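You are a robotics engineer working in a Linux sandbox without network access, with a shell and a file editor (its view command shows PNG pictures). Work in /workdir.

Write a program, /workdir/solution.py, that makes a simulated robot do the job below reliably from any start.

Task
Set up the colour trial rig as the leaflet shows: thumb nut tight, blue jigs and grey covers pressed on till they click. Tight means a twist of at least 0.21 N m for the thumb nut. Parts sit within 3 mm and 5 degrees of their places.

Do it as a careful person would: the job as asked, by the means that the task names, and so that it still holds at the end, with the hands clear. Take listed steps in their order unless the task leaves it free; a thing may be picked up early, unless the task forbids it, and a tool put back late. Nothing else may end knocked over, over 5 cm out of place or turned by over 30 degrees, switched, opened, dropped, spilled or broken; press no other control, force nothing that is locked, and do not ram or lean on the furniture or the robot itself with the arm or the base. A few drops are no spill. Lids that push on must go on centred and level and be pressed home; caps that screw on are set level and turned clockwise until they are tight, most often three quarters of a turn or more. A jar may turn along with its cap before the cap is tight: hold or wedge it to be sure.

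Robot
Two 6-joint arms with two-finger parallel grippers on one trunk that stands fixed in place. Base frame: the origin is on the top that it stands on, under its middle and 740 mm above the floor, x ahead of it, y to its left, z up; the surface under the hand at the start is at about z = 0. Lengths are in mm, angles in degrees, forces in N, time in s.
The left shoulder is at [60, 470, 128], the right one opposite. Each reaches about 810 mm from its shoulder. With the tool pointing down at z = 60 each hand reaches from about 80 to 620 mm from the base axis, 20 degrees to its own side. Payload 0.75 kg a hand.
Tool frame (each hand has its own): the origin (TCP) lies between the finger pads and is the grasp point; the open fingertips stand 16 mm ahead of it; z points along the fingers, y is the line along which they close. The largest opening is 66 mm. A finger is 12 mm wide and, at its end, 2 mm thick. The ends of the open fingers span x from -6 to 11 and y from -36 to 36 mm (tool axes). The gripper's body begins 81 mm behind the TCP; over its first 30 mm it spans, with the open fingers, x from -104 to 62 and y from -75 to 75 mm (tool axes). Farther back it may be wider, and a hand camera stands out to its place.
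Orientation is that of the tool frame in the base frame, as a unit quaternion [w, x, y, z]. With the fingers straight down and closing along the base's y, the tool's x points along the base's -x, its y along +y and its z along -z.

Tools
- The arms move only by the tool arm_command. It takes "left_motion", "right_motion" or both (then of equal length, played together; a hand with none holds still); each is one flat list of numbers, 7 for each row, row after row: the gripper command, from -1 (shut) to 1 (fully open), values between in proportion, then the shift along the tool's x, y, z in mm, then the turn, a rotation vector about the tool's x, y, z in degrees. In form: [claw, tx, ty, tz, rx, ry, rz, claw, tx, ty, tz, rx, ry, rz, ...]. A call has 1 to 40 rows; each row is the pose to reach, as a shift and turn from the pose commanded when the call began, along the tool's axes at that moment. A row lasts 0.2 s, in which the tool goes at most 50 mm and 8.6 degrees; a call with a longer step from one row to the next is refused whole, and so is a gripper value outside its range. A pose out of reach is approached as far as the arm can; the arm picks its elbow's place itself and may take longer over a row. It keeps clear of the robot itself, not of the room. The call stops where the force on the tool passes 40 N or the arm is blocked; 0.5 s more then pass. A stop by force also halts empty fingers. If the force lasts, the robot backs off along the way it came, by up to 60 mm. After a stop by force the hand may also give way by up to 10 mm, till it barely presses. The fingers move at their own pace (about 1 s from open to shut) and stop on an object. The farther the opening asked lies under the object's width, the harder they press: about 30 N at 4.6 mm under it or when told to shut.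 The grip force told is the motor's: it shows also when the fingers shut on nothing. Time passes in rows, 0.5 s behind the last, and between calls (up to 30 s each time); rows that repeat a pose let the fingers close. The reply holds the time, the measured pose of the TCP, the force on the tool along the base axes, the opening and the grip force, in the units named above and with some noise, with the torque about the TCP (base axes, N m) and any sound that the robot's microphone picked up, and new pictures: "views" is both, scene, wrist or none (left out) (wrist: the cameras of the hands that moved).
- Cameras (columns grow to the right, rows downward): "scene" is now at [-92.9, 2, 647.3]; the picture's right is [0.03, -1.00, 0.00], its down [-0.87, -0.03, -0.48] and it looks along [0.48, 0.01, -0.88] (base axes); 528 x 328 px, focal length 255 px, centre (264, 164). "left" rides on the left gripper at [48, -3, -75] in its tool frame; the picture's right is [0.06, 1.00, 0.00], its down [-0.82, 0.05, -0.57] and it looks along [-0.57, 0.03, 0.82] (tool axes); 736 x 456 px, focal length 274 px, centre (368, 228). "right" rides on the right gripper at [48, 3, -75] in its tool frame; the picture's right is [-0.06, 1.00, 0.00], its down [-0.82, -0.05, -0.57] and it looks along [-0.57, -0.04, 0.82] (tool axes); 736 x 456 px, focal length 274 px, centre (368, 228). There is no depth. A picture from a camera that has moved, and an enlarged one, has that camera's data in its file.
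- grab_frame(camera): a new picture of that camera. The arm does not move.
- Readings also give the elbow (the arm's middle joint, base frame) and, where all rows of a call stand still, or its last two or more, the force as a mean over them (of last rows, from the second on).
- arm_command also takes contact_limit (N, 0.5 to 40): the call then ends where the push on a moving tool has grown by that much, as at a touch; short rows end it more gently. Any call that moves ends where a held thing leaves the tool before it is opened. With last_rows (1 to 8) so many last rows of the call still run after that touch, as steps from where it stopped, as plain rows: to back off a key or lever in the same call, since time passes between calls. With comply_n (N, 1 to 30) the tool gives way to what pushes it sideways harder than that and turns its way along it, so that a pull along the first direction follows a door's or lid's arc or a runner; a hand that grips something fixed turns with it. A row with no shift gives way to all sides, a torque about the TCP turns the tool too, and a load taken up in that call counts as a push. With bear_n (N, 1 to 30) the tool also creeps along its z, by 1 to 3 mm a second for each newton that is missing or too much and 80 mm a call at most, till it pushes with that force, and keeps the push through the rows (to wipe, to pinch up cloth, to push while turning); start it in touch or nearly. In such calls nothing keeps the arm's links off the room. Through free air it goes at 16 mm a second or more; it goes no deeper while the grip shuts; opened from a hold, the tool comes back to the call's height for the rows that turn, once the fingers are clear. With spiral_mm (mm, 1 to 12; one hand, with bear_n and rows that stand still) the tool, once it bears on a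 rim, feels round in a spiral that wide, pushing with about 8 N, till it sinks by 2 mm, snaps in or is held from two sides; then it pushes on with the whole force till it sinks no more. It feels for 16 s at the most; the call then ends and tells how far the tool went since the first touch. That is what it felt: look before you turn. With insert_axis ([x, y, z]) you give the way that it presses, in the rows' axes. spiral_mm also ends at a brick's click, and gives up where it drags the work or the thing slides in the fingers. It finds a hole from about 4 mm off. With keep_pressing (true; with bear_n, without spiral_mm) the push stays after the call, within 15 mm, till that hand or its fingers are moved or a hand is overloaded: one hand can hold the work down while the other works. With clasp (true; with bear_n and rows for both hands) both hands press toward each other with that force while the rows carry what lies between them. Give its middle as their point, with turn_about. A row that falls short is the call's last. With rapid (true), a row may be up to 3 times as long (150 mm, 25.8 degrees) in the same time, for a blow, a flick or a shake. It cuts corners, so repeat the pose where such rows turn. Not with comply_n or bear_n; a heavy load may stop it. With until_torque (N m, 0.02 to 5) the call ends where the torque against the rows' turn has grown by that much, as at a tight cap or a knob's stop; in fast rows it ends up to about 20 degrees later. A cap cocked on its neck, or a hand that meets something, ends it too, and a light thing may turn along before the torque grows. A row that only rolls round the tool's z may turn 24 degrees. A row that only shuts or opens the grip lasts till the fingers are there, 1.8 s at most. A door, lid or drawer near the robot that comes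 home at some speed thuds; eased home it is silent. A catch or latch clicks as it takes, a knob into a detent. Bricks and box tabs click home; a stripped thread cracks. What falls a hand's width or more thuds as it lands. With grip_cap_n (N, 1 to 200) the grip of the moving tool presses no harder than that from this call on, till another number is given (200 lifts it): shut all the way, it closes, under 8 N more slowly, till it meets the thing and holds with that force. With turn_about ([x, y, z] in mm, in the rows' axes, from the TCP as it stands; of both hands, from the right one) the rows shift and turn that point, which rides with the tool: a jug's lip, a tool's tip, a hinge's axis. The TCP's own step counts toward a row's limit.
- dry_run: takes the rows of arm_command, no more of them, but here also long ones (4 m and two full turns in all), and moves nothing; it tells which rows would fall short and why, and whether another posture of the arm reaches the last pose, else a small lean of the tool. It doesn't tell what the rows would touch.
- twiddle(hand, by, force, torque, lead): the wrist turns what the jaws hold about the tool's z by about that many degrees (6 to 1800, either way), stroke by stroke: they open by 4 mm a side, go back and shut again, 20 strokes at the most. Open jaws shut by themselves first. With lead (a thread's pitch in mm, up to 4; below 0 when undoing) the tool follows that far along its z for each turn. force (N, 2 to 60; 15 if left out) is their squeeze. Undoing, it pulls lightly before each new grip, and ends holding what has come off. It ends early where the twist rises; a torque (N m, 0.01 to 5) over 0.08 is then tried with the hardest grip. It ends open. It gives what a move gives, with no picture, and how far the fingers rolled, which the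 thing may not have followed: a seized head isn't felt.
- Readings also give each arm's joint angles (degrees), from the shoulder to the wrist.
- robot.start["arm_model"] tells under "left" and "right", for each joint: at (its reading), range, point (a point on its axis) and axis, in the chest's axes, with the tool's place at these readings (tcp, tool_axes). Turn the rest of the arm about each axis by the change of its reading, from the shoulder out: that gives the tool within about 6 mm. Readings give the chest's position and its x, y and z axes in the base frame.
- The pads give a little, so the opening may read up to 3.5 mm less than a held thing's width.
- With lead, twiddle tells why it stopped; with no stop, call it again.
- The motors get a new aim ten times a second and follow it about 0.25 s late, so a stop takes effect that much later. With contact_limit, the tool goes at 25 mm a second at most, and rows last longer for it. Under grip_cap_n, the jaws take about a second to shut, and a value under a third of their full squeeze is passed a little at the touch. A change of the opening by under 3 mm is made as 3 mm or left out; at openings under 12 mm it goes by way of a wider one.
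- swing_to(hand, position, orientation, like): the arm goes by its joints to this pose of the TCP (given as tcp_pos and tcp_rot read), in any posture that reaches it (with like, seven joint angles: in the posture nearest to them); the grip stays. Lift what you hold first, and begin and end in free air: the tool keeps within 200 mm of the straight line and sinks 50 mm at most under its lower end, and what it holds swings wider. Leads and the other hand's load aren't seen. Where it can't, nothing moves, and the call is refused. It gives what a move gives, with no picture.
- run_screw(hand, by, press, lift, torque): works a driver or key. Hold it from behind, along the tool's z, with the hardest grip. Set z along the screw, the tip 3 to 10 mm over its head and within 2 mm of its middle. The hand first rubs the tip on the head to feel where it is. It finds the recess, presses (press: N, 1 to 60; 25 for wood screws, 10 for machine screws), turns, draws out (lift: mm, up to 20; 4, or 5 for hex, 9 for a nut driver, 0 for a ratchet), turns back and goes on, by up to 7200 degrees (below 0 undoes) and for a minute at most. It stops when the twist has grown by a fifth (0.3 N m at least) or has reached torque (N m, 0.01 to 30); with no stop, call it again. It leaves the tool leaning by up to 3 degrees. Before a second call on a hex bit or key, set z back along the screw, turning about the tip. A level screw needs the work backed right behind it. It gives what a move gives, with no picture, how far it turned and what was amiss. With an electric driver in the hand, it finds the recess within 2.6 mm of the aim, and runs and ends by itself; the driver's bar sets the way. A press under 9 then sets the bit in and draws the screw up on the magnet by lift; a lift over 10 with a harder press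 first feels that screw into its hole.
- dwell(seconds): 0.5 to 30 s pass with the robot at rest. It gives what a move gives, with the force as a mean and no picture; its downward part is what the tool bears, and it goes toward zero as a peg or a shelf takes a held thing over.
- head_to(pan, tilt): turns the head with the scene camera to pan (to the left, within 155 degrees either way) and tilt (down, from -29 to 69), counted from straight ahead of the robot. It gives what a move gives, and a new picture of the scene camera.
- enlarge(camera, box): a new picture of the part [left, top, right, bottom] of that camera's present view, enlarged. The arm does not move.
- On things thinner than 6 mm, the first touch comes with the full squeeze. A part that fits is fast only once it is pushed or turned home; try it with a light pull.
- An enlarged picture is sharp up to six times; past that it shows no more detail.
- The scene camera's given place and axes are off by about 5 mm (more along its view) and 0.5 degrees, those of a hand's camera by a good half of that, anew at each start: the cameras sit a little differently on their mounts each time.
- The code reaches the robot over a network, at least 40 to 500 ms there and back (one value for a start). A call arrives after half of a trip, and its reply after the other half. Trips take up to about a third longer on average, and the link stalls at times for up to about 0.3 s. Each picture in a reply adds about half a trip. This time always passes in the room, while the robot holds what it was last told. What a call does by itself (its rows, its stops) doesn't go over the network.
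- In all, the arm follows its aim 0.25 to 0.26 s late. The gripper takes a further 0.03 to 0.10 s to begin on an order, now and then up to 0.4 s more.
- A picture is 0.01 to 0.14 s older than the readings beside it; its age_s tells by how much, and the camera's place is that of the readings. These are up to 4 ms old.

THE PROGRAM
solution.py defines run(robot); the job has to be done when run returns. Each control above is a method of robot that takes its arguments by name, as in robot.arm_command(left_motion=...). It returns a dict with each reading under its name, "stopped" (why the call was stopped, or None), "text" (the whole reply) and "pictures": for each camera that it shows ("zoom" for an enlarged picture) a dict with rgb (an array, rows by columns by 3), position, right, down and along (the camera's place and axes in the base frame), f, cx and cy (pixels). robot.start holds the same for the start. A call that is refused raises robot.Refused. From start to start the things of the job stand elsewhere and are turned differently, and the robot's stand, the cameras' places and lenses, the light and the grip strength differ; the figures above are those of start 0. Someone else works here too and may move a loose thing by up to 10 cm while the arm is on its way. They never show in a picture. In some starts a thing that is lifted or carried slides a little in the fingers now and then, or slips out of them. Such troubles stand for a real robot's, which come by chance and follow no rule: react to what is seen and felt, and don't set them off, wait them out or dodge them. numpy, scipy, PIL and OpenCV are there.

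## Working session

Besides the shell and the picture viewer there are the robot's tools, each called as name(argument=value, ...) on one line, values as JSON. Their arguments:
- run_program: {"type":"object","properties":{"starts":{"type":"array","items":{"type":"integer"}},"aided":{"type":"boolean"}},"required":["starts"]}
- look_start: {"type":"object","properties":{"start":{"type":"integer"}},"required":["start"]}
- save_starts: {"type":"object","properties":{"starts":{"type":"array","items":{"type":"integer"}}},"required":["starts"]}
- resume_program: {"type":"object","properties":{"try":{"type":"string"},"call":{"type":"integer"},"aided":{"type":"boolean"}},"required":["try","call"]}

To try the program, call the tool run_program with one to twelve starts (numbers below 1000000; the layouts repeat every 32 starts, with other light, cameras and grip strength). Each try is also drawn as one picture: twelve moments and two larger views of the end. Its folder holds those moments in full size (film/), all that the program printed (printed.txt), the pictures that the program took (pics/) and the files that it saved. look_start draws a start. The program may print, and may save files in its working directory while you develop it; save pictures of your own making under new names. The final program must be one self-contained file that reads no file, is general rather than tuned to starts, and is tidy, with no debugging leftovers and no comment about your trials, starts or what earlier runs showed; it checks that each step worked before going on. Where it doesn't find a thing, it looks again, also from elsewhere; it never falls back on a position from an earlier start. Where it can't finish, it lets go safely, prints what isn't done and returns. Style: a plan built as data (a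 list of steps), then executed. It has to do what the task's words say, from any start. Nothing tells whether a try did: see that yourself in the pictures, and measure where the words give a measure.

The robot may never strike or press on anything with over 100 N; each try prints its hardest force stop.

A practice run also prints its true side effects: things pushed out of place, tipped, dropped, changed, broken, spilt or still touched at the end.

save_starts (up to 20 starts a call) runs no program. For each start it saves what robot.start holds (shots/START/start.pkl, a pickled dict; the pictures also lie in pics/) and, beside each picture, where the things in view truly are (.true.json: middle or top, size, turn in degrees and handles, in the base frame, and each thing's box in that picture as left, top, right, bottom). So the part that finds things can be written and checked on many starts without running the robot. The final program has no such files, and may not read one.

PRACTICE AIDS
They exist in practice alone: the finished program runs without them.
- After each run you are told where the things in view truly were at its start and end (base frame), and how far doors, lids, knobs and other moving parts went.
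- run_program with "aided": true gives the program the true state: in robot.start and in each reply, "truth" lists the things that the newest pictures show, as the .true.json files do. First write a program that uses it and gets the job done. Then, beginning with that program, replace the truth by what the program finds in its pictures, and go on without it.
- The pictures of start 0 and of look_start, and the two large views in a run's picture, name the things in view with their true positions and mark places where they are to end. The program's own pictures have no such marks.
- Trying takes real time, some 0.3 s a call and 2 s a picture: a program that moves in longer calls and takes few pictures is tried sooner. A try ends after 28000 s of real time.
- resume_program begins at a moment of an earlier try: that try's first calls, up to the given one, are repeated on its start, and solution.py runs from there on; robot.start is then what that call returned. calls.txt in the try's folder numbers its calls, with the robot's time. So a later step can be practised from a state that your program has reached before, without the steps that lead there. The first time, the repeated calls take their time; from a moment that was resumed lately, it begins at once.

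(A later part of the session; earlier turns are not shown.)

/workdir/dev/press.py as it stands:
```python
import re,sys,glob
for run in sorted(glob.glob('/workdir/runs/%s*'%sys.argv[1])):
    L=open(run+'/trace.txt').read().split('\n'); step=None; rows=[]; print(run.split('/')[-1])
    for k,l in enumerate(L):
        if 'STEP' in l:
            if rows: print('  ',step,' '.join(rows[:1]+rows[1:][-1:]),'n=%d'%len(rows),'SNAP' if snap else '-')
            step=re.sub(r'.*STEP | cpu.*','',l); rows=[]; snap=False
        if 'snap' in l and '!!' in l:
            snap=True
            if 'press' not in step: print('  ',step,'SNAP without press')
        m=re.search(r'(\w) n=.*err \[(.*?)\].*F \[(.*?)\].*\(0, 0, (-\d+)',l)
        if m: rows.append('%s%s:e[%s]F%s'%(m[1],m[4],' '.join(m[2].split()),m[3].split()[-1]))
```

run_program(starts=[0,9,14,17], aided=true)

```text
start 0: the program ran to its end; ended at 569 s after 282 calls; force stops 0; side effects: none; picture: runs/029_start0/film.png
truly, at the start (base frame, mm): drive wheel middle [228.0, 205.0, 12.0], turned -20.0 degrees; spray shield middle [435.0, 223.0, 10.0], turned -2.0 degrees; wheel spindle middle [300.0, 390.0, 41.0], turned 118.0 degrees; drip cone middle [469.0, -65.0, 10.0], turned -49.0 degrees; wheel spindle middle [138.0, 262.0, 41.0], turned -170.0 degrees; drip cone middle [160.0, -61.0, 10.0], turned 20.0 degrees; wheel spindle middle [109.0, 98.0, 41.0], turned -74.0 degrees; drip cone middle [350.0, -211.0, 10.0], turned 166.0 degrees; wheel spindle middle [614.0, 316.0, 41.0], turned 70.0 degrees; drip cone middle [183.0, 88.0, 10.0], turned -50.0 degrees; thumb nut middle [212.0, 21.0, 8.0], turned 163.0 degrees; trial jig middle [504.0, 87.0, 8.0], turned -43.0 degrees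; primed cover middle [259.0, -108.0, 12.0], turned -170.0 degrees; trial jig middle [513.0, -449.0, 8.0], turned 133.0 degrees; primed cover middle [308.0, -461.0, 12.0], turned 0.0 degrees; trial jig middle [109.0, -179.0, 8.0], turned 68.0 degrees
truly, at the end (base frame, mm): drive wheel middle [228.0, 205.0, 12.0], turned -20.0 degrees; spray shield middle [435.0, 223.0, 10.0], turned -2.0 degrees; wheel spindle middle [296.0, 63.0, 71.0], turned 77.0 degrees; drip cone middle [469.0, -65.0, 10.0], turned -49.0 degrees; wheel spindle middle [138.0, 262.0, 41.0], turned -170.0 degrees; drip cone middle [160.0, -61.0, 10.0], turned 20.0 degrees; wheel spindle middle [381.0, -22.0, 71.0], turned -105.0 degrees; drip cone middle [350.0, -211.0, 10.0], turned 166.0 degrees; wheel spindle middle [614.0, 316.0, 41.0], turned 70.0 degrees; drip cone middle [183.0, 88.0, 10.0], turned -50.0 degrees; thumb nut middle [212.0, 21.0, 8.0], turned 163.0 degrees; trial jig middle [504.0, 87.0, 8.0], turned -43.0 degrees; primed cover middle [259.0, -108.0, 12.0], turned -170.0 degrees; trial jig middle [296.0, 63.0, 130.0], turned -90.0 degrees; primed cover middle [308.0, -461.0, 12.0], turned 0.0 degrees; trial jig middle [109.0, -179.0, 8.0], turned 68.0 degrees
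The rig is set up.

start 9: the program ran to its end; ended at 598 s after 306 calls; force stops 0; side effects: none; picture: runs/029_start9/film.png
truly, at the start (base frame, mm): drive wheel middle [160.0, 32.0, 12.0], turned -39.0 degrees; spray shield middle [434.0, 219.0, 10.0], turned -84.0 degrees; wheel spindle middle [297.0, 174.0, 41.0], turned -95.0 degrees; drip cone middle [595.0, -246.0, 10.0], turned 130.0 degrees; wheel spindle middle [145.0, 142.0, 41.0], turned -172.0 degrees; drip cone middle [489.0, -88.0, 10.0], turned -174.0 degrees; wheel spindle middle [293.0, 253.0, 41.0], turned -46.0 degrees; drip cone middle [458.0, 41.0, 10.0], turned 167.0 degrees; wheel spindle middle [638.0, 317.0, 41.0], turned 124.0 degrees; drip cone middle [174.0, -160.0, 10.0], turned 170.0 degrees; thumb nut middle [215.0, 141.0, 8.0], turned 53.0 degrees; trial jig middle [450.0, -378.0, 8.0], turned 89.0 degrees; primed cover middle [277.0, -118.0, 12.0], turned 126.0 degrees; trial jig middle [469.0, -242.0, 18.0], turned 76.0 degrees; primed cover middle [323.0, -300.0, 12.0], turned -80.0 degrees; trial jig middle [328.0, -131.0, 10.0], turned 131.0 degrees
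truly, at the end (base frame, mm): drive wheel middle [160.0, 32.0, 12.0], turned -39.0 degrees; spray shield middle [434.0, 219.0, 10.0], turned -84.0 degrees; wheel spindle middle [297.0, 174.0, 41.0], turned -95.0 degrees; drip cone middle [595.0, -246.0, 10.0], turned 130.0 degrees; wheel spindle middle [295.0, 63.0, 71.0], turned -160.0 degrees; drip cone middle [489.0, -88.0, 10.0], turned -174.0 degrees; wheel spindle middle [380.0, -23.0, 71.0], turned -62.0 degrees; drip cone middle [458.0, 41.0, 10.0], turned 167.0 degrees; wheel spindle middle [707.0, 378.0, 41.0], turned 126.0 degrees; drip cone middle [174.0, -160.0, 10.0], turned 170.0 degrees; thumb nut middle [215.0, 141.0, 8.0], turned 53.0 degrees; trial jig middle [295.0, 63.0, 130.0], turned -90.0 degrees; primed cover middle [277.0, -118.0, 12.0], turned 126.0 degrees; trial jig middle [469.0, -242.0, 18.0], turned 76.0 degrees; primed cover middle [323.0, -300.0, 12.0], turned -80.0 degrees; trial jig middle [328.0, -131.0, 10.0], turned 131.0 degrees
The rig is set up.

start 14: the program ran to its end; ended at 634 s after 311 calls; force stops 0; side effects: none; picture: runs/029_start14/film.png
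truly, at the start (base frame, mm): drive wheel middle [79.0, 177.0, 12.0], turned -1.0 degrees; spray shield middle [438.0, 45.0, 10.0], turned -90.0 degrees; wheel spindle middle [246.0, 70.0, 41.0], turned 178.0 degrees; drip cone middle [498.0, -223.0, 10.0], turned 131.0 degrees; wheel spindle middle [579.0, 192.0, 41.0], turned 53.0 degrees; drip cone middle [244.0, -41.0, 10.0], turned 129.0 degrees; wheel spindle middle [597.0, 109.0, 41.0], turned 169.0 degrees; drip cone middle [266.0, -379.0, 10.0], turned -122.0 degrees; wheel spindle middle [302.0, 161.0, 41.0], turned 170.0 degrees; drip cone middle [542.0, -611.0, 10.0], turned 81.0 degrees; thumb nut middle [516.0, -155.0, 8.0], turned -126.0 degrees; trial jig middle [217.0, -588.0, 8.0], turned 128.0 degrees; primed cover middle [227.0, -271.0, 12.0], turned -23.0 degrees; trial jig middle [373.0, -249.0, 49.0], turned 114.0 degrees; primed cover middle [94.0, -316.0, 12.0], turned 176.0 degrees; trial jig middle [426.0, -614.0, 8.0], turned 173.0 degrees
truly, at the end (base frame, mm): drive wheel middle [79.0, 177.0, 12.0], turned -1.0 degrees; spray shield middle [438.0, 45.0, 10.0], turned -90.0 degrees; wheel spindle middle [381.0, -222.0, 71.0], turned 133.0 degrees; drip cone middle [498.0, -223.0, 10.0], turned 131.0 degrees; wheel spindle middle [579.0, 192.0, 41.0], turned 53.0 degrees; drip cone middle [244.0, -41.0, 10.0], turned 129.0 degrees; wheel spindle middle [296.0, -138.0, 71.0], turned 124.0 degrees; drip cone middle [266.0, -379.0, 10.0], turned -122.0 degrees; wheel spindle middle [302.0, 161.0, 41.0], turned 170.0 degrees; drip cone middle [542.0, -611.0, 10.0], turned 81.0 degrees; thumb nut middle [516.0, -155.0, 8.0], turned -126.0 degrees; trial jig middle [381.0, -222.0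, 130.0], turned -89.0 degrees; primed cover middle [227.0, -271.0, 12.0], turned -23.0 degrees; trial jig middle [296.0, -138.0, 130.0], turned -90.0 degrees; primed cover middle [94.0, -316.0, 12.0], turned 176.0 degrees; trial jig middle [426.0, -614.0, 8.0], turned 173.0 degrees
Could not put on the far right jig: the right arm stopped: stopped in row 5 (right hand): 
The rig is set up.

start 17: the program ran to its end; ended at 684 s after 322 calls; force stops 0; side effects: none; picture: runs/029_start17/film.png
truly, at the start (base frame, mm): drive wheel middle [86.0, 108.0, 12.0], turned -87.0 degrees; spray shield middle [382.0, 254.0, 10.0], turned -98.0 degrees; wheel spindle middle [236.0, 293.0, 41.0], turned 89.0 degrees; drip cone middle [311.0, -271.0, 10.0], turned -44.0 degrees; wheel spindle middle [178.0, 191.0, 41.0], turned -4.0 degrees; drip cone middle [417.0, -97.0, 10.0], turned 124.0 degrees; wheel spindle middle [514.0, 399.0, 41.0], turned 61.0 degrees; drip cone middle [76.0, -315.0, 10.0], turned -16.0 degrees; wheel spindle middle [388.0, 428.0, 41.0], turned 180.0 degrees; drip cone middle [188.0, -383.0, 10.0], turned 152.0 degrees; thumb nut middle [447.0, -14.0, 8.0], turned 61.0 degrees; trial jig middle [269.0, -119.0, 11.0], turned 111.0 degrees; primed cover middle [564.0, -324.0, 12.0], turned 4.0 degrees; trial jig middle [467.0, -242.0, 13.0], turned -9.0 degrees; primed cover middle [138.0, -100.0, 12.0], turned -139.0 degrees; trial jig middle [542.0, -423.0, 8.0], turned -172.0 degrees
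truly, at the end (base frame, mm): drive wheel middle [86.0, 108.0, 12.0], turned -87.0 degrees; spray shield middle [382.0, 254.0, 10.0], turned -98.0 degrees; wheel spindle middle [245.0, 62.0, 71.0], turned 78.0 degrees; drip cone middle [311.0, -271.0, 10.0], turned -44.0 degrees; wheel spindle middle [178.0, 191.0, 41.0], turned -4.0 degrees; drip cone middle [417.0, -97.0, 10.0], turned 124.0 degrees; wheel spindle middle [330.0, -23.0, 71.0], turned 19.0 degrees; drip cone middle [76.0, -315.0, 10.0], turned -16.0 degrees; wheel spindle middle [388.0, 428.0, 41.0], turned 180.0 degrees; drip cone middle [188.0, -383.0, 10.0], turned 152.0 degrees; thumb nut middle [447.0, -14.0, 8.0], turned 61.0 degrees; trial jig middle [330.0, -23.0, 130.0], turned -91.0 degrees; primed cover middle [564.0, -324.0, 12.0], turned 4.0 degrees; trial jig middle [467.0, -242.0, 13.0], turned -9.0 degrees; primed cover middle [330.0, -23.0, 168.0], turned 89.0 degrees; trial jig middle [542.0, -423.0, 8.0], turned -172.0 degrees
The rig is set up.
```

```bash
cd /workdir && ls && ls runs | tail -20 && wc -l src/* && cat dev/tr.sh && cat dev/build.py
```

```text
dev
pics
runs
shots
solution.py
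src
start0
021_start0
021_start1
022_start0
023_start0
024_start0
025_start0
026_start0
027_start0
028_start0
028_start1
028_start2
028_start3
028_start4
028_start5
028_start6
028_start7
029_start0
029_start14
029_start17
029_start9
    96 src/a_geometry.py
   108 src/b_shapes.py
   169 src/c_parts.py
   186 src/d_vision.py
   240 src/e_arm.py
    86 src/f_calibration.py
   277 src/g_planning.py
   245 src/h_survey.py
   237 src/i_cell.py
   195 src/j_skills.py
   288 src/k_assembly.py
    94 src/l_plan.py
  2221 total
#!/bin/bash
# tr.sh RUN [from-pattern] : short trace
sed -n "/${2:-STEP}/,\$p" /workdir/runs/$1/trace.txt | grep -E "${3:-STEP|MOVE|INSPECT|TROUBLE|!!|TRUE|TEXT}" | cut -c1-${4:-170}
import sys,glob,os
# build.py LETTERS [extra.py ...] -> solution.py
letters=sys.argv[1]
parts=[open(f).read() for f in sorted(glob.glob('/workdir/src/*.py')) if letters=='all' or os.path.basename(f)[0] in letters]
parts+=[open(f).read() for f in sys.argv[2:]]
s=''.join(p.rstrip('\n')+'\n\n\n' for p in parts).rstrip('\n')+'\n'
compile(s,'solution.py','exec'); open('/workdir/solution.py','w').write(s); print(len(s.split('\n')),'lines')
```

```bash
cd /workdir && python3 dev/press.py 029; grep -h KEYS runs/029_*/trace.txt | head -3; grep -hE "NONE|WIDE|TROUBLE|INSPECT" runs/029_*/trace.txt | cut -c1-200 | head -80
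```

```text
029_start0
   press_home near left jig l-4:e[-0. 0.1 -0.1]F6. l-13:e[-0.2 -0.3 -1.3]F21. n=4 SNAP
   press_home far right jig r-4:e[-0.3 -0.1 -0.4]F13. r-10:e[-1.1 -1. -1.7]F13. n=3 SNAP
   put_on near left cover SNAP without press
   press_home far right cover r-4:e[-0. 0.1 -1.4]F12. n=1 SNAP
029_start14
   press_home near left jig r-4:e[0.1 0.1 -0.1]F11. r-16:e[-0.2 0.3 -1.5]F22. n=5 SNAP
   press_home far right jig r-4:e[0.1 -0. -0.1]F9. r-19:e[-1.3 1.8 -2.]F24. n=6 SNAP
   put_on near left cover SNAP without press
   put_on far right cover SNAP without press
029_start17
   press_home near left jig l-4:e[0. -0.1 -0.7]F10. l-10:e[-0.7 -0.4 -1.5]F15. n=3 SNAP
   press_home far right jig r-4:e[0.3 -0.3 -0.7]F11. r-10:e[0.6 -1.9 -2.1]F16. n=3 SNAP
   press_home near left cover l-4:e[0.5 0.4 -1.9]F7. n=1 SNAP
   press_home far right cover r-4:e[0.2 -0.2 -1.]F7. n=1 SNAP
029_start9
   press_home near left jig l-4:e[-0.2 0. -0.4]F10. l-7:e[-0.6 -0.5 -1.6]F14. n=2 SNAP
   press_home far right jig r-4:e[0.1 -0.8 -0.6]F6. r-16:e[-0.1 -3. -2.6]F24. n=5 SNAP
   press_home near left cover l-4:e[-0.1 0.2 -1.1]F12. n=1 SNAP
   press_home far right cover r-4:e[0.3 -0.7 -1.7]F10. n=1 SNAP
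[17] KEYS ['stopped', 'text', 'taken', 'truth', 'pictures']
[17] KEYS ['stopped', 'text', 'taken', 'truth', 'pictures']
[17] KEYS ['stopped', 'text', 'taken', 'truth', 'pictures']
[74] INSPECT near left spindle h -0.1 yaw -60.4 [([295.0, 62.0, 71.0], 75.0, 0)]
[97] INSPECT far right spindle h -0.1 yaw 59.6 [([381.0, -22.0, 71.0], -104.0, 0)]
[119] INSPECT near left jig h 1.1 yaw -149.8 [([296.0, 63.0, 131.0], -150.0, 0)]
[120] INSPECT near left jig h 1.1 yaw -149.7 [([296.0, 63.0, 131.0], -150.0, 0)]
[131] INSPECT near left jig h 1.5 yaw -90.7 [([295.0, 63.0, 131.0], -90.0, 0)]
[145] INSPECT near left jig h 1.3 yaw -91.0 [([295.0, 63.0, 130.0], -90.0, 0)]
[169] INSPECT far right jig h 1.7 yaw -134.4 []
[170] INSPECT far right jig h 1.7 yaw -134.1 []
[180] INSPECT far right jig h 1.0 yaw -90.3 []
[194] INSPECT far right jig h 0.6 yaw -89.8 []
[231] INSPECT near left cover h 0.5 yaw -90.5 []
[232] INSPECT near left cover h 0.5 yaw -90.4 []
[266] INSPECT far right cover h 1.8 yaw -90.6 []
[277] INSPECT far right cover h 1.1 yaw -90.5 []
[278]  sight near left cover 0.00 n=0 NONE (295.8 61.9 150.8 | tilt 0.2 yaw -90.3) moved [0. 0. 0.]
[280] INSPECT near left cover h 0.4 yaw -90.1 []
[281] INSPECT far right cover h 0.8 yaw -90.7 []
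[91] INSPECT near left spindle h -0.1 yaw -74.9 [([296.0, -138.0, 71.0], 124.0, 0)]
[116] INSPECT far right spindle h 0.3 yaw 30.1 [([381.0, -222.0, 71.0], 133.0, 0)]
[137] INSPECT near left jig h 1.9 yaw -104.1 [([296.0, -137.0, 131.0], -105.0, 0)]
[138] INSPECT near left jig h 1.9 yaw -104.0 [([296.0, -137.0, 131.0], -105.0, 0)]
[148] INSPECT near left jig h 2.6 yaw -89.4 [([296.0, -138.0, 131.0], -90.0, 0)]
[163] INSPECT near left jig h 0.8 yaw -89.1 [([296.0, -138.0, 130.0], -89.0, 0)]
[171] TROUBLE the right arm stopped: stopped in row 5 (right hand): the held thing left the tool; the commanded pose is now the measured one @ [('carry_out', 1801), ('glide', 756), ('follow', 741), ('
[207] INSPECT far right jig h 2.0 yaw -134.7 [([381.0, -223.0, 131.0], -135.0, 0)]
[208] INSPECT far right jig h 1.9 yaw -134.7 [([381.0, -223.0, 131.0], -135.0, 0)]
[218] INSPECT far right jig h 4.4 yaw -89.6 [([381.0, -222.0, 131.0], -89.0, 0)]
[235] INSPECT far right jig h 3.0 yaw -88.6 [([381.0, -222.0, 130.0], -89.0, 0)]
[260]  sight near left jig 0.57 n=23 NONE (298.7 -134.4 79.6 | tilt 0.3 yaw -90.0) moved [-0.2  0.7  0. ]
[262]  sight near left jig 0.67 n=21 NONE (298.9 -134.1 79.6 | tilt 0.3 yaw -89.8) moved [-0.1  0.8  0. ]
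[270] INSPECT near left cover h 0.1 yaw -89.4 []
[271] INSPECT near left cover h -0.0 yaw -89.5 []
[296]  sight far right jig 0.67 n=21 NONE (384.2 -218.4 79.4 | tilt 0.2 yaw -88.4) moved [0.  0.9 0. ]
[298]  sight far right jig 0.59 n=22 NONE (384.2 -219.3 79.4 | tilt 0.2 yaw -88.9) moved [-0.  -0.1  0. ]
[305] INSPECT far right cover h 2.3 yaw -89.1 []
[306] INSPECT far right cover h 2.2 yaw -89.0 []
[307]  sight near left cover 0.00 n=0 NONE (299.3 -134.6 150.7 | tilt 0.2 yaw -89.5) moved [0. 0. 0.]
[309] INSPECT near left cover h 0.2 yaw -89.4 []
[310] INSPECT far right cover h 1.0 yaw -89.0 []
[77] INSPECT near left spindle h -0.9 yaw -59.7 [([245.0, 63.0, 71.0], 75.0, 0)]
[96] INSPECT far right spindle h -0.5 yaw -59.7 [([330.0, -22.0, 71.0], 16.0, 0)]
[116] INSPECT near left jig h 1.8 yaw -133.8 []
[117] INSPECT near left jig h 1.8 yaw -133.3 []
[129] INSPECT near left jig h 4.2 yaw -89.9 []
[142] INSPECT near left jig h 2.3 yaw -90.2 []
[166] INSPECT far right jig h 1.8 yaw -132.2 [([331.0, -22.0, 131.0], -132.0, 0)]
[167] INSPECT far right jig h 1.8 yaw -132.1 [([331.0, -22.0, 131.0], -132.0, 0)]
[181] INSPECT far right jig h 3.1 yaw -90.2 [([331.0, -23.0, 131.0], -91.0, 0)]
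[195] INSPECT far right jig h 1.9 yaw -90.3 [([331.0, -23.0, 130.0], -91.0, 0)]
[233] INSPECT near left cover h 1.3 yaw -90.0 []
[247] INSPECT near left cover h 1.4 yaw -90.0 []
[294]  sight far right jig 0.56 n=36 NONE (332.0 -21.9 78.9 | tilt 0.4 yaw -90.6) moved [ 0.  -0.1  0. ]
[296]  sight far right jig 0.52 n=42 NONE (332.0 -20.2 79.0 | tilt 0.5 yaw -90.7) moved [-0.1  1.6  0.1]
[304] INSPECT far right cover h 2.5 yaw -90.5 [([331.0, -22.0, 169.0], 89.0, 0)]
[315] INSPECT far right cover h 1.0 yaw -90.4 [([330.0, -23.0, 168.0], 89.0, 0)]
[316]  sight near left cover 0.00 n=0 NONE (247.0 62.7 150.1 | tilt 0.4 yaw -90.1) moved [0. 0. 0.]
[318] INSPECT near left cover h 0.3 yaw -90.0 []
[319]  sight far right cover 0.95 n=13 NONE (332.9 -22.3 150.2 | tilt 0.3 yaw -91.1) moved [ 0.1 -0.3  0.3]
[321] INSPECT far right cover h 0.1 yaw -90.2 [([330.0, -23.0, 168.0], 89.0, 0)]
[76] INSPECT near left spindle h -0.7 yaw -60.5 [([296.0, 63.0, 71.0], -159.0, 0)]
[99] INSPECT far right spindle h -0.4 yaw -60.5 [([381.0, -22.0, 71.0], -62.0, 0)]
[122] INSPECT near left jig h 1.3 yaw -150.5 [([296.0, 62.0, 131.0], -150.0, 0)]
[123] INSPECT near left jig h 1.2 yaw -150.3 [([296.0, 62.0, 131.0], -150.0, 0)]
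[136] INSPECT near left jig h 2.2 yaw -90.9 [([296.0, 63.0, 131.0], -90.0, 0)]
[151] INSPECT near left jig h 0.6 yaw -90.6 [([296.0, 63.0, 130.0], -90.0, 0)]
[175] INSPECT far right jig h 1.8 yaw -135.4 []
[176] INSPECT far right jig h 1.9 yaw -135.2 []
[187] INSPECT far right jig h 2.1 yaw -90.9 []
[202] INSPECT far right jig h 1.4 yaw -90.8 []
[239] INSPECT near left cover h 2.3 yaw -90.0 []
[251] INSPECT near left cover h -1.1 yaw -90.2 []
[290] INSPECT far right cover h 2.9 yaw -91.0 []
[301] INSPECT far right cover h 1.3 yaw -90.9 []
[302]  sight near left cover 0.00 n=0 NONE (293.2 64.7 151.8 | tilt 0.3 yaw -90.3) moved [0. 0. 0.]
[304] INSPECT near left cover h 0.4 yaw -89.9 []
[305] INSPECT far right cover h 0.3 yaw -91.1 []
```

```bash
cd /workdir && cat src/a_geometry.py src/b_shapes.py src/c_parts.py
```

```text
import collections
import contextlib
import functools
import itertools

import cv2
import numpy as np
from scipy import ndimage
from scipy.optimize import least_squares
from scipy.spatial import ConvexHull, cKDTree
from scipy.spatial.transform import Rotation

# --------------------------------------------------------------------------
# Rigid transforms (4 x 4, mm and degrees)
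# --------------------------------------------------------------------------

UP = np.array([0.0, 0.0, 1.0])


def pose(R=None, p=(0, 0, 0)):
    T = np.eye(4)
    if R is not None:
        T[:3, :3] = R
    T[:3, 3] = p
    return T


def shift(x=0.0, y=0.0, z=0.0):
    return pose(None, (x, y, z))


def _turn(degrees, i, j):
    c, s = np.cos(np.radians(degrees)), np.sin(np.radians(degrees))
    T = np.eye(4)
    T[i, i], T[i, j], T[j, i], T[j, j] = c, -s, s, c
    return T


def rx(degrees):
    return _turn(degrees, 1, 2)


def ry(degrees):
    return _turn(degrees, 2, 0)


def rz(degrees):
    return _turn(degrees, 0, 1)


def inv(T):
    return pose(T[:3, :3].T, -T[:3, :3].T @ T[:3, 3])


def apply(T, points):
    return np.asarray(points, float) @ T[:3, :3].T + T[:3, 3]


def from_twist(v):
    """A shift v[:3] and a rotation vector v[3:] as a transform."""
    return pose(cv2.Rodrigues(np.radians(np.asarray(v[3:], float)))[0], v[:3])


def to_twist(T):
    return np.r_[T[:3, 3], Rotation.from_matrix(T[:3, :3]).as_rotvec(degrees=True)]


def unit(v):
    v = np.asarray(v, float)
    return v / np.maximum(np.linalg.norm(v, axis=-1, keepdims=True), 1e-9)


def wrap(degrees, period=360.0):
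    return (degrees + period / 2) % period - period / 2


def heading(v):
    return float(np.degrees(np.arctan2(v[1], v[0])))


def angle_between(a, b):
    return float(np.degrees(np.arccos(np.clip(unit(a) @ unit(b), -1, 1))))


def swing(a, b):
    """The smallest rotation that takes direction a to direction b."""
    return from_twist(np.r_[0, 0, 0, unit(np.cross(a, b)) * angle_between(a, b)])


def about(point, T):
    """The transform T, carried out about a point."""
    return shift(*point) @ T @ shift(*-np.asarray(point, float))


DOWN = ry(180)

# --------------------------------------------------------------------------
# Shapes: unions of convex solids, with the curves that show on them
# --------------------------------------------------------------------------


class Solid:
    """A convex body. Its tag names its material."""

    def __init__(self, points, tag):
        hull = ConvexHull(points)
        self.points = np.asarray(points, float)[hull.vertices]
        self.planes = np.unique(np.round(hull.equations, 5), axis=0)
        self.facets, self.normals = hull.points[hull.simplices], hull.equations[:, :3]
        self.low, self.high = self.points.min(0), self.points.max(0)
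        self.centre = (self.low + self.high) / 2
        self.radius = np.linalg.norm(self.points - self.centre, axis=1).max()
        self.tag = tag

    def gap(self, points, reach):
        """How far the nearest of the points lies outside the body (reach at the most)."""
        near = points[np.all((points > self.low - reach) & (points < self.high + reach), axis=1)]
        return (near @ self.planes[:, :3].T + self.planes[:, 3]).max(1).min(initial=reach)

    def surface(self, spacing):
        """Points spread over the body's faces, with their normals."""
        samples = []
        for facet, normal in zip(self.facets, self.normals):
            n = int(np.linalg.norm(facet - np.roll(facet, 1, 0), axis=1).max() / spacing * 1.5) + 1
            a, b = np.triu_indices(n + 1)
            samples.append(np.c_[np.c_[a, b - a, n - b] @ facet / n, np.tile(normal, (len(a), 1))])
        samples = np.random.default_rng(0).permutation(np.vstack(samples))
        return samples[np.unique(np.floor(samples[:, :3] / spacing), axis=0, return_index=True)[1]]

    def entry(self, eye, rays):
        """How far along each unit ray the body begins (inf where it is missed)."""
        out = np.full(len(rays), np.inf)
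        to_centre = self.centre - eye
        near = to_centre @ to_centre - (rays @ to_centre) ** 2 < self.radius ** 2
        if near.any():
            slope = rays[near] @ self.planes[:, :3].T
            slope[np.abs(slope) < 1e-9] = 1e-9
            t = -(self.planes[:, :3] @ eye + self.planes[:, 3]) / slope
            first = np.where(slope < 0, t, 0).max(1)
            last = np.where(slope > 0, t, np.inf).min(1)
            out[near] = np.where(first < last, first, np.inf)
        return out


class Shape:
    def __init__(self, solids, curves=(), spacing=3.0):
        self.solids, self.curves, self.spacing = list(solids), list(curves), spacing
        self.points = np.vstack([s.points for s in self.solids] + self.curves)
        self.centre = (self.points.min(0) + self.points.max(0)) / 2
        self.radius = np.linalg.norm(self.points - self.centre, axis=1).max()
        self.round = np.hypot(*self.points[:, :2].T).max() < 1.001 * np.abs(self.points[:, :2]).max(0).min()

    def gap(self, points, reach):
        return min(s.gap(points, reach) for s in self.solids) if len(points) else reach

    def cloud(self):
        return np.vstack([s.surface(self.spacing)[:, :3] for s in self.solids])

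    def entry(self, T, eye, rays):
        """Distance to the shape at pose T along world rays, and the solid that is met."""
        eye, rays = apply(inv(T), eye), rays @ T[:3, :3]
        t = np.array([s.entry(eye, rays) for s in self.solids] + [np.full(len(rays), np.inf)])
        return t.min(0), t.argmin(0)


def joined(members):
    """One shape from (shape, pose) pairs."""
    return Shape([Solid(apply(T, s.points), s.tag) for shape, T in members for s in shape.solids],
                 [apply(T, curve) for shape, T in members for curve in shape.curves])


def ring(radius, z, at=(0, 0), n=32):
    a = np.arange(n) * 2 * np.pi / n
    return np.c_[at[0] + radius * np.cos(a), at[1] + radius * np.sin(a), np.full(n, float(z))]


def turned(profile, tag, at=(0, 0), n=32):
    """A convex body of revolution from (radius, height) pairs."""
    return Solid(np.vstack([ring(r, z, at, n) for r, z in profile]), tag)


def corners(x, y, z):
    return np.array([(a, b, c) for a in x for b in y for c in z], float)


def box(x, y, z, tag):
    return Solid(corners(x, y, z), tag)


def circle(radius, z, at=(0, 0), n=32):
    return ring(radius, z, at, n)[np.r_[:n, 0]]


def bevelled(x, y, height, bevel, tag):
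    a, b, inner = x - bevel, y - bevel, (bevel, height - bevel)
    return Solid(np.vstack([corners((-x, x), (-b, b), inner), corners((-a, a), (-y, y), inner),
                            corners((-a, a), (-b, b), (0, height))]), tag)


def arch(x, radius, z):
    """A half circle across y that bulges upward from height z."""
    a = np.radians(np.arange(0, 181, 18))
    return np.c_[np.full(len(a), float(x)), radius * np.cos(a), z + radius * np.sin(a)]
# --------------------------------------------------------------------------
# The hand and the things of the job
# --------------------------------------------------------------------------

FINGERTIP, PAD_MIDDLE = 16.3, 2.2
PINS = [(a * 42.43, b * 42.43) for b in (1, -1) for a in (1, -1)]
BOTH = (1, -1)


def finger_points(opening):
    sections = [((-2.3, 7.6), (0, 1.8), FINGERTIP), ((-11, 12.6), (0, 12.4), -8),
                ((-21, 19), (4, 26), -35), ((-27, 26), (8, 32), -75)]
    points = np.vstack([corners(x, y, [z]) for x, y, z in sections]) + (0, opening / 2, 0)
    return points, points * (1, -1, 1)


FINGER = Solid(finger_points(0)[0], "hand")
PALM = Shape([box((-28, 28), (-75, 75), (-100, -75), "hand"), box((20, 62), (-22, 22), (-105, -66), "hand"),
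              box((-104, -20), (-23, 23), (-128, -83), "hand"), box((-42, 42), (-42, 42), (-235, -100), "hand")])


LIMB = Shape([box((-45, 45), (-45, 45), (0, 330), "hand")])


def trunk_shape():
    """The head's pole and the stands of the arms."""
    solids = [turned([(52, 0), (52, 20), (44, 60)], "hand"),
              Solid(np.vstack([ring(24, 60), ring(24, 520, (-110, 0))]), "hand")]
    for y in (470, -470):
        solids += [turned([(r, 0), (r, top)], "hand", (60, y)) for r, top in ((112, 12), (77, 80), (52, 170))]
        solids.append(box((-130, 0), (y - 50, y + 50), (0, 80), "hand"))
    return Shape(solids, spacing=9)


TRUNK = trunk_shape()


def base_shape():
    posts = [(72, 0), (-72, 0), (0, 72), (0, -72)]
    solids = [bevelled(84.8, 84.8, 30, 2.6, "base"), turned([(5, 30), (5, 55)], "steel", n=16),
              turned([(4, 55), (4, 91), (3, 92)], "steel", n=16)]
    solids += [box((-11.8, 11.8), (side * 84.8, side * 107), (0, 3.7), "base") for side in BOTH]
    solids += [turned([(3.7, 30), (3.7, 51), (2.7, 52)], "steel", at, 16) for at in PINS]
    solids += [turned([(5, 30), (5, 55)], "steel", at, 16) for at in posts]
    return Shape(solids, [circle(5, 55, at, 16) for at in posts], 5)


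def rack_shape():
    pins = [turned([(3.3, 10), (3.3, 34), (2.3, 35)], "steel", (0, 52 * k), 12) for k in (-1.5, -0.5, 0.5, 1.5)]
    return Shape([bevelled(30, 99.5, 10, 2, "black")] + pins, spacing=4)


def tyre(radius):
    return turned([(radius - 1.4, 0), (radius, 1.4), (radius, 10.5), (radius - 1.4, 11.9)], "black")


def spindle_shape():
    return Shape([tyre(24), turned([(19.9, 11.9), (19.9, 12)], "steel"),
                  turned([(9, 12), (9, 48), (6.3, 50.7)], "steel", n=24),
                  turned([(3.4, 50.7), (3.4, 80), (2.4, 81)], "steel", n=16)])


def jig_shape():
    """The stem runs along z and the head along x; the head's long wall is on the +y side."""
    neck = [corners((-4.8, 4.8), (-3, 3), [40.6]), corners((-6, 6), (5.9, 8.9), [63.2]),
            corners((-7.7, 7.7), (6, 10), [67.3])]
    wall = [corners((-26.6, 26.6), (8, 10), [67.3]), corners((-32.8, 32.8), (8, 9.2), (69.8, 81)),
            corners((-28.6, 28.6), (8, 10), (69.8, 90.2))]
    solids = [turned([(6.15, 0), (6.15, 40.6)], "stem", n=16), Solid(np.vstack(neck[:2]), "jig"),
              Solid(np.vstack(neck[1:]), "jig"), Solid(np.vstack(wall), "jig")]
    for side in BOTH:
        barrel = [arch(8, 10, 90), arch(28.6, 10, 90), arch(32.9, 7.9, 90),
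                  corners((8, 28.6), (-10, 10), [81]), corners([32.8], (-9, 9), [81])]
        solids.append(Solid(np.vstack(barrel) * (side, 1, 1), "jig"))
    return Shape(solids)


def cover_shape():
    """Standing on its four feet, with its length along x."""
    profile = ((31, 10.8), (31, 12.6), (34, 11.8), (35.7, 10.5), (35.7, 9.5))
    crown = np.array([arch(side * x, radius, 18.7) for side in BOTH for x, radius in profile])
    wall = np.vstack([corners((-31, 31), (10.8, 12.6), (2.9, 18.7)), corners((-35.7, 35.7), (9.6, 11.4), (2.9, 18.7))])
    foot = np.vstack([corners((20.5, 31), (10.8, 12.6), (2.9, 5)), corners((26, 32.4), (10.8, 12.6), [0]),
                      corners([35.7], (9.6, 11.4), (3, 5))])
    return Shape([Solid(crown[:, k:k + 3].reshape(-1, 3), "cover") for k in range(0, 10, 2)]
                 + [Solid(wall * (1, side, 1), "cover") for side in BOTH]
                 + [Solid(foot * (end, side, 1), "cover") for end in BOTH for side in BOTH])


class Grasp:
    """A tool pose in a thing's frame: a point of the thing lies between the pads, depth behind their tips.
    A rough grasp is only for moving the thing about on the table."""

    def __init__(self, point, turn, depth, width, cost=0.0, rough=False):
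        self.T = shift(*point) @ turn @ DOWN @ shift(-PAD_MIDDLE, 0, depth - FINGERTIP)
        self.width, self.cost, self.rough = width, cost, rough


def from_above(height, depth, width, yaws=(0,), leans=(0, 10, -10, 20, -20, 30, -30, -40), along=0.0, rough=False):
    return [Grasp((along, 0, height), rz(yaw) @ ry(lean), depth - abs(lean) / 20, width, abs(lean) / 12, rough)
            for yaw in yaws for lean in leans]


def across_channel(edge, centre, radius, slant, depth, places, leans):
    """Grasps of a channel on its side, between the upper wall's edge (y, z) and the round back (z, radius).
    The tool slants toward the back."""
    side, a = np.sign(edge[0]), np.radians(slant)
    width = radius + abs(edge[0]) * np.sin(a) + (centre - edge[1]) * np.cos(a)
    y, z = (0, centre) + (radius - width / 2) * np.array([-side * np.sin(a), np.cos(a)])
    return [Grasp((along, y, z), rx(side * (slant - 90)) @ rz(yaw) @ ry(lean), depth - abs(lean) / 10, width,
                  2 - slant / 15 + abs(lean) / 10 + abs(along) / 10, True)
            for along in places for yaw in (0, 180) for lean in leans]


def toppled(tilt, shape):
    """The shape lying on the table, tipped about its x."""
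    T = rx(tilt) @ shift(*-shape.centre)
    return shift(z=-apply(T, shape.points)[:, 2].min()) @ T


class Kind:
    """tilts are the ways it can lie on a table, the handiest first; turns are the yaws that leave it the same."""

    def __init__(self, name, shape, colour, count=1, grasps=(), tilts=(0,), turns=range(0, 360, 15), usual=(0,)):
        self.name, self.shape, self.colour, self.count = name, shape, colour, count
        self.grasps, self.tilts, self.turns, self.usual = grasps, tilts, turns, usual

    def lie(self, T):
        """The tilt that a thing at pose T is nearest to."""
        return min(self.tilts, key=lambda tilt: min(angle_between((T @ rz(yaw))[2, :3], rx(tilt)[2, :3])
                                                    for yaw in self.turns))


STEEP = (40, 48, -48, 56, -56, 64, -64)
BASE = Kind("base", base_shape(), "base", turns=(0, 180))
RACK = Kind("rack", rack_shape(), "black", turns=(0, 180))
LEAFLET = Kind("leaflet", Shape([Solid(np.vstack([corners((0, 190), (-210, 210), [0]),
                                                  corners([150], (-210, 210), [260])]), "paper")], spacing=10),
               "paper", turns=(0,))
WHEEL = Kind("drive wheel", Shape([tyre(35.6), turned([(30.9, 11.9), (30.9, 12)], "red"),
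                                   turned([(12, 12), (12, 24.1)], "red")], [circle(5.4, 24.1)]),
             "red", 1, from_above(19.5, 5, 24))
SPINDLE = Kind("wheel spindle", spindle_shape(), "steel", 4,
               from_above(35, 10, 18) + from_above(35, 8, 18, leans=STEEP, rough=True), (0, 106.6))
SHIELD = Kind("spray shield", Shape([box((-80, 80), (-80, 80), (0, 2.3), "white"),
                                     turned([(13.9, 2.3), (13.9, 18.6)], "white")],
                                    [circle(4.6, 18.6)] + [circle(10.5, 2.3, at) for at in PINS], 4),
              "white", 1, from_above(11.5, 6.5, 27.8, range(0, 90, 15)), turns=(0, 90, 180, 270))
NUT = Kind("thumb nut", Shape([turned([(13, 0), (14.4, 2), (14.4, 15.2)], "brass")], [circle(4.4, 15.2), circle(14.35, 15.2)]),
           "brass", 1, from_above(8.5, 5.5, 29.6) + from_above(7.6, 6, 29.6, leans=STEEP, rough=True), (0, 90))
CONE = Kind("drip cone", Shape([turned([(18.9, 0), (18.9, 2), (13, 9)], "yellow"),
                                turned([(13, 9), (13, 20)], "yellow")], [circle(9.5, 20), circle(9.5, 0)]),
            "yellow", 4, from_above(15.5, 5, 26) + from_above(15.5, 6, 26, leans=STEEP, rough=True)
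            + [Grasp((0, 0, 1), rx(180) @ ry(lean), 3.5, 37.8, 4, True) for lean in (30, -30, 42, -42)], (0, 108, 180))
JIG = Kind("trial jig", jig_shape(), "jig", 4,
           [Grasp((0, 0, at), rz(yaw) @ ry(-lean), 3.5, 12.3, abs(lean - 50) / 10 + abs(at - 29) / 6)
            for at in (29, 34, 22) for lean in (50, 56, 63, 70) for yaw in (90, -90)]
           + [Grasp((0, 0, at), rz(yaw) @ ry(way * lean), 3.5, 12.3, 1 + abs(lean - 90) / 12 + abs(at - 34) / 6, True)
              for at in (34, 22, 10) for lean in (90, 72, 108, 125) for yaw in (90, -90) for way in BOTH]
           + [g for edge in ((10, 67.3), (-10, 81)) for slant, depth in ((0, 5), (20, 3))
              for g in across_channel(edge, 90, 10, slant, depth, (19, -19), (0, 25, -25))],
           (87.4, -86.8), (0,), (87.4, -86.8))
COVER = Kind("primed cover", cover_shape(), "cover", 4, from_above(19, 6, 25.2)
             + across_channel((12.6, 2.9), 18.7, 12.6, 30, 2, [0], [0])
             + [g for slant, depth in ((15, 5.5), (0, 10.4))
                for g in across_channel((12.6, 2.9), 18.7, 12.6, slant, depth, (0, 13, -13), (0, 20, -20, 35, -35))],
             (0, 90), (0, 180), (90,))
FIXTURES = (BASE, LEAFLET, RACK)
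PARTS = (WHEEL, SPINDLE, SHIELD, NUT, CONE, JIG, COVER)
```

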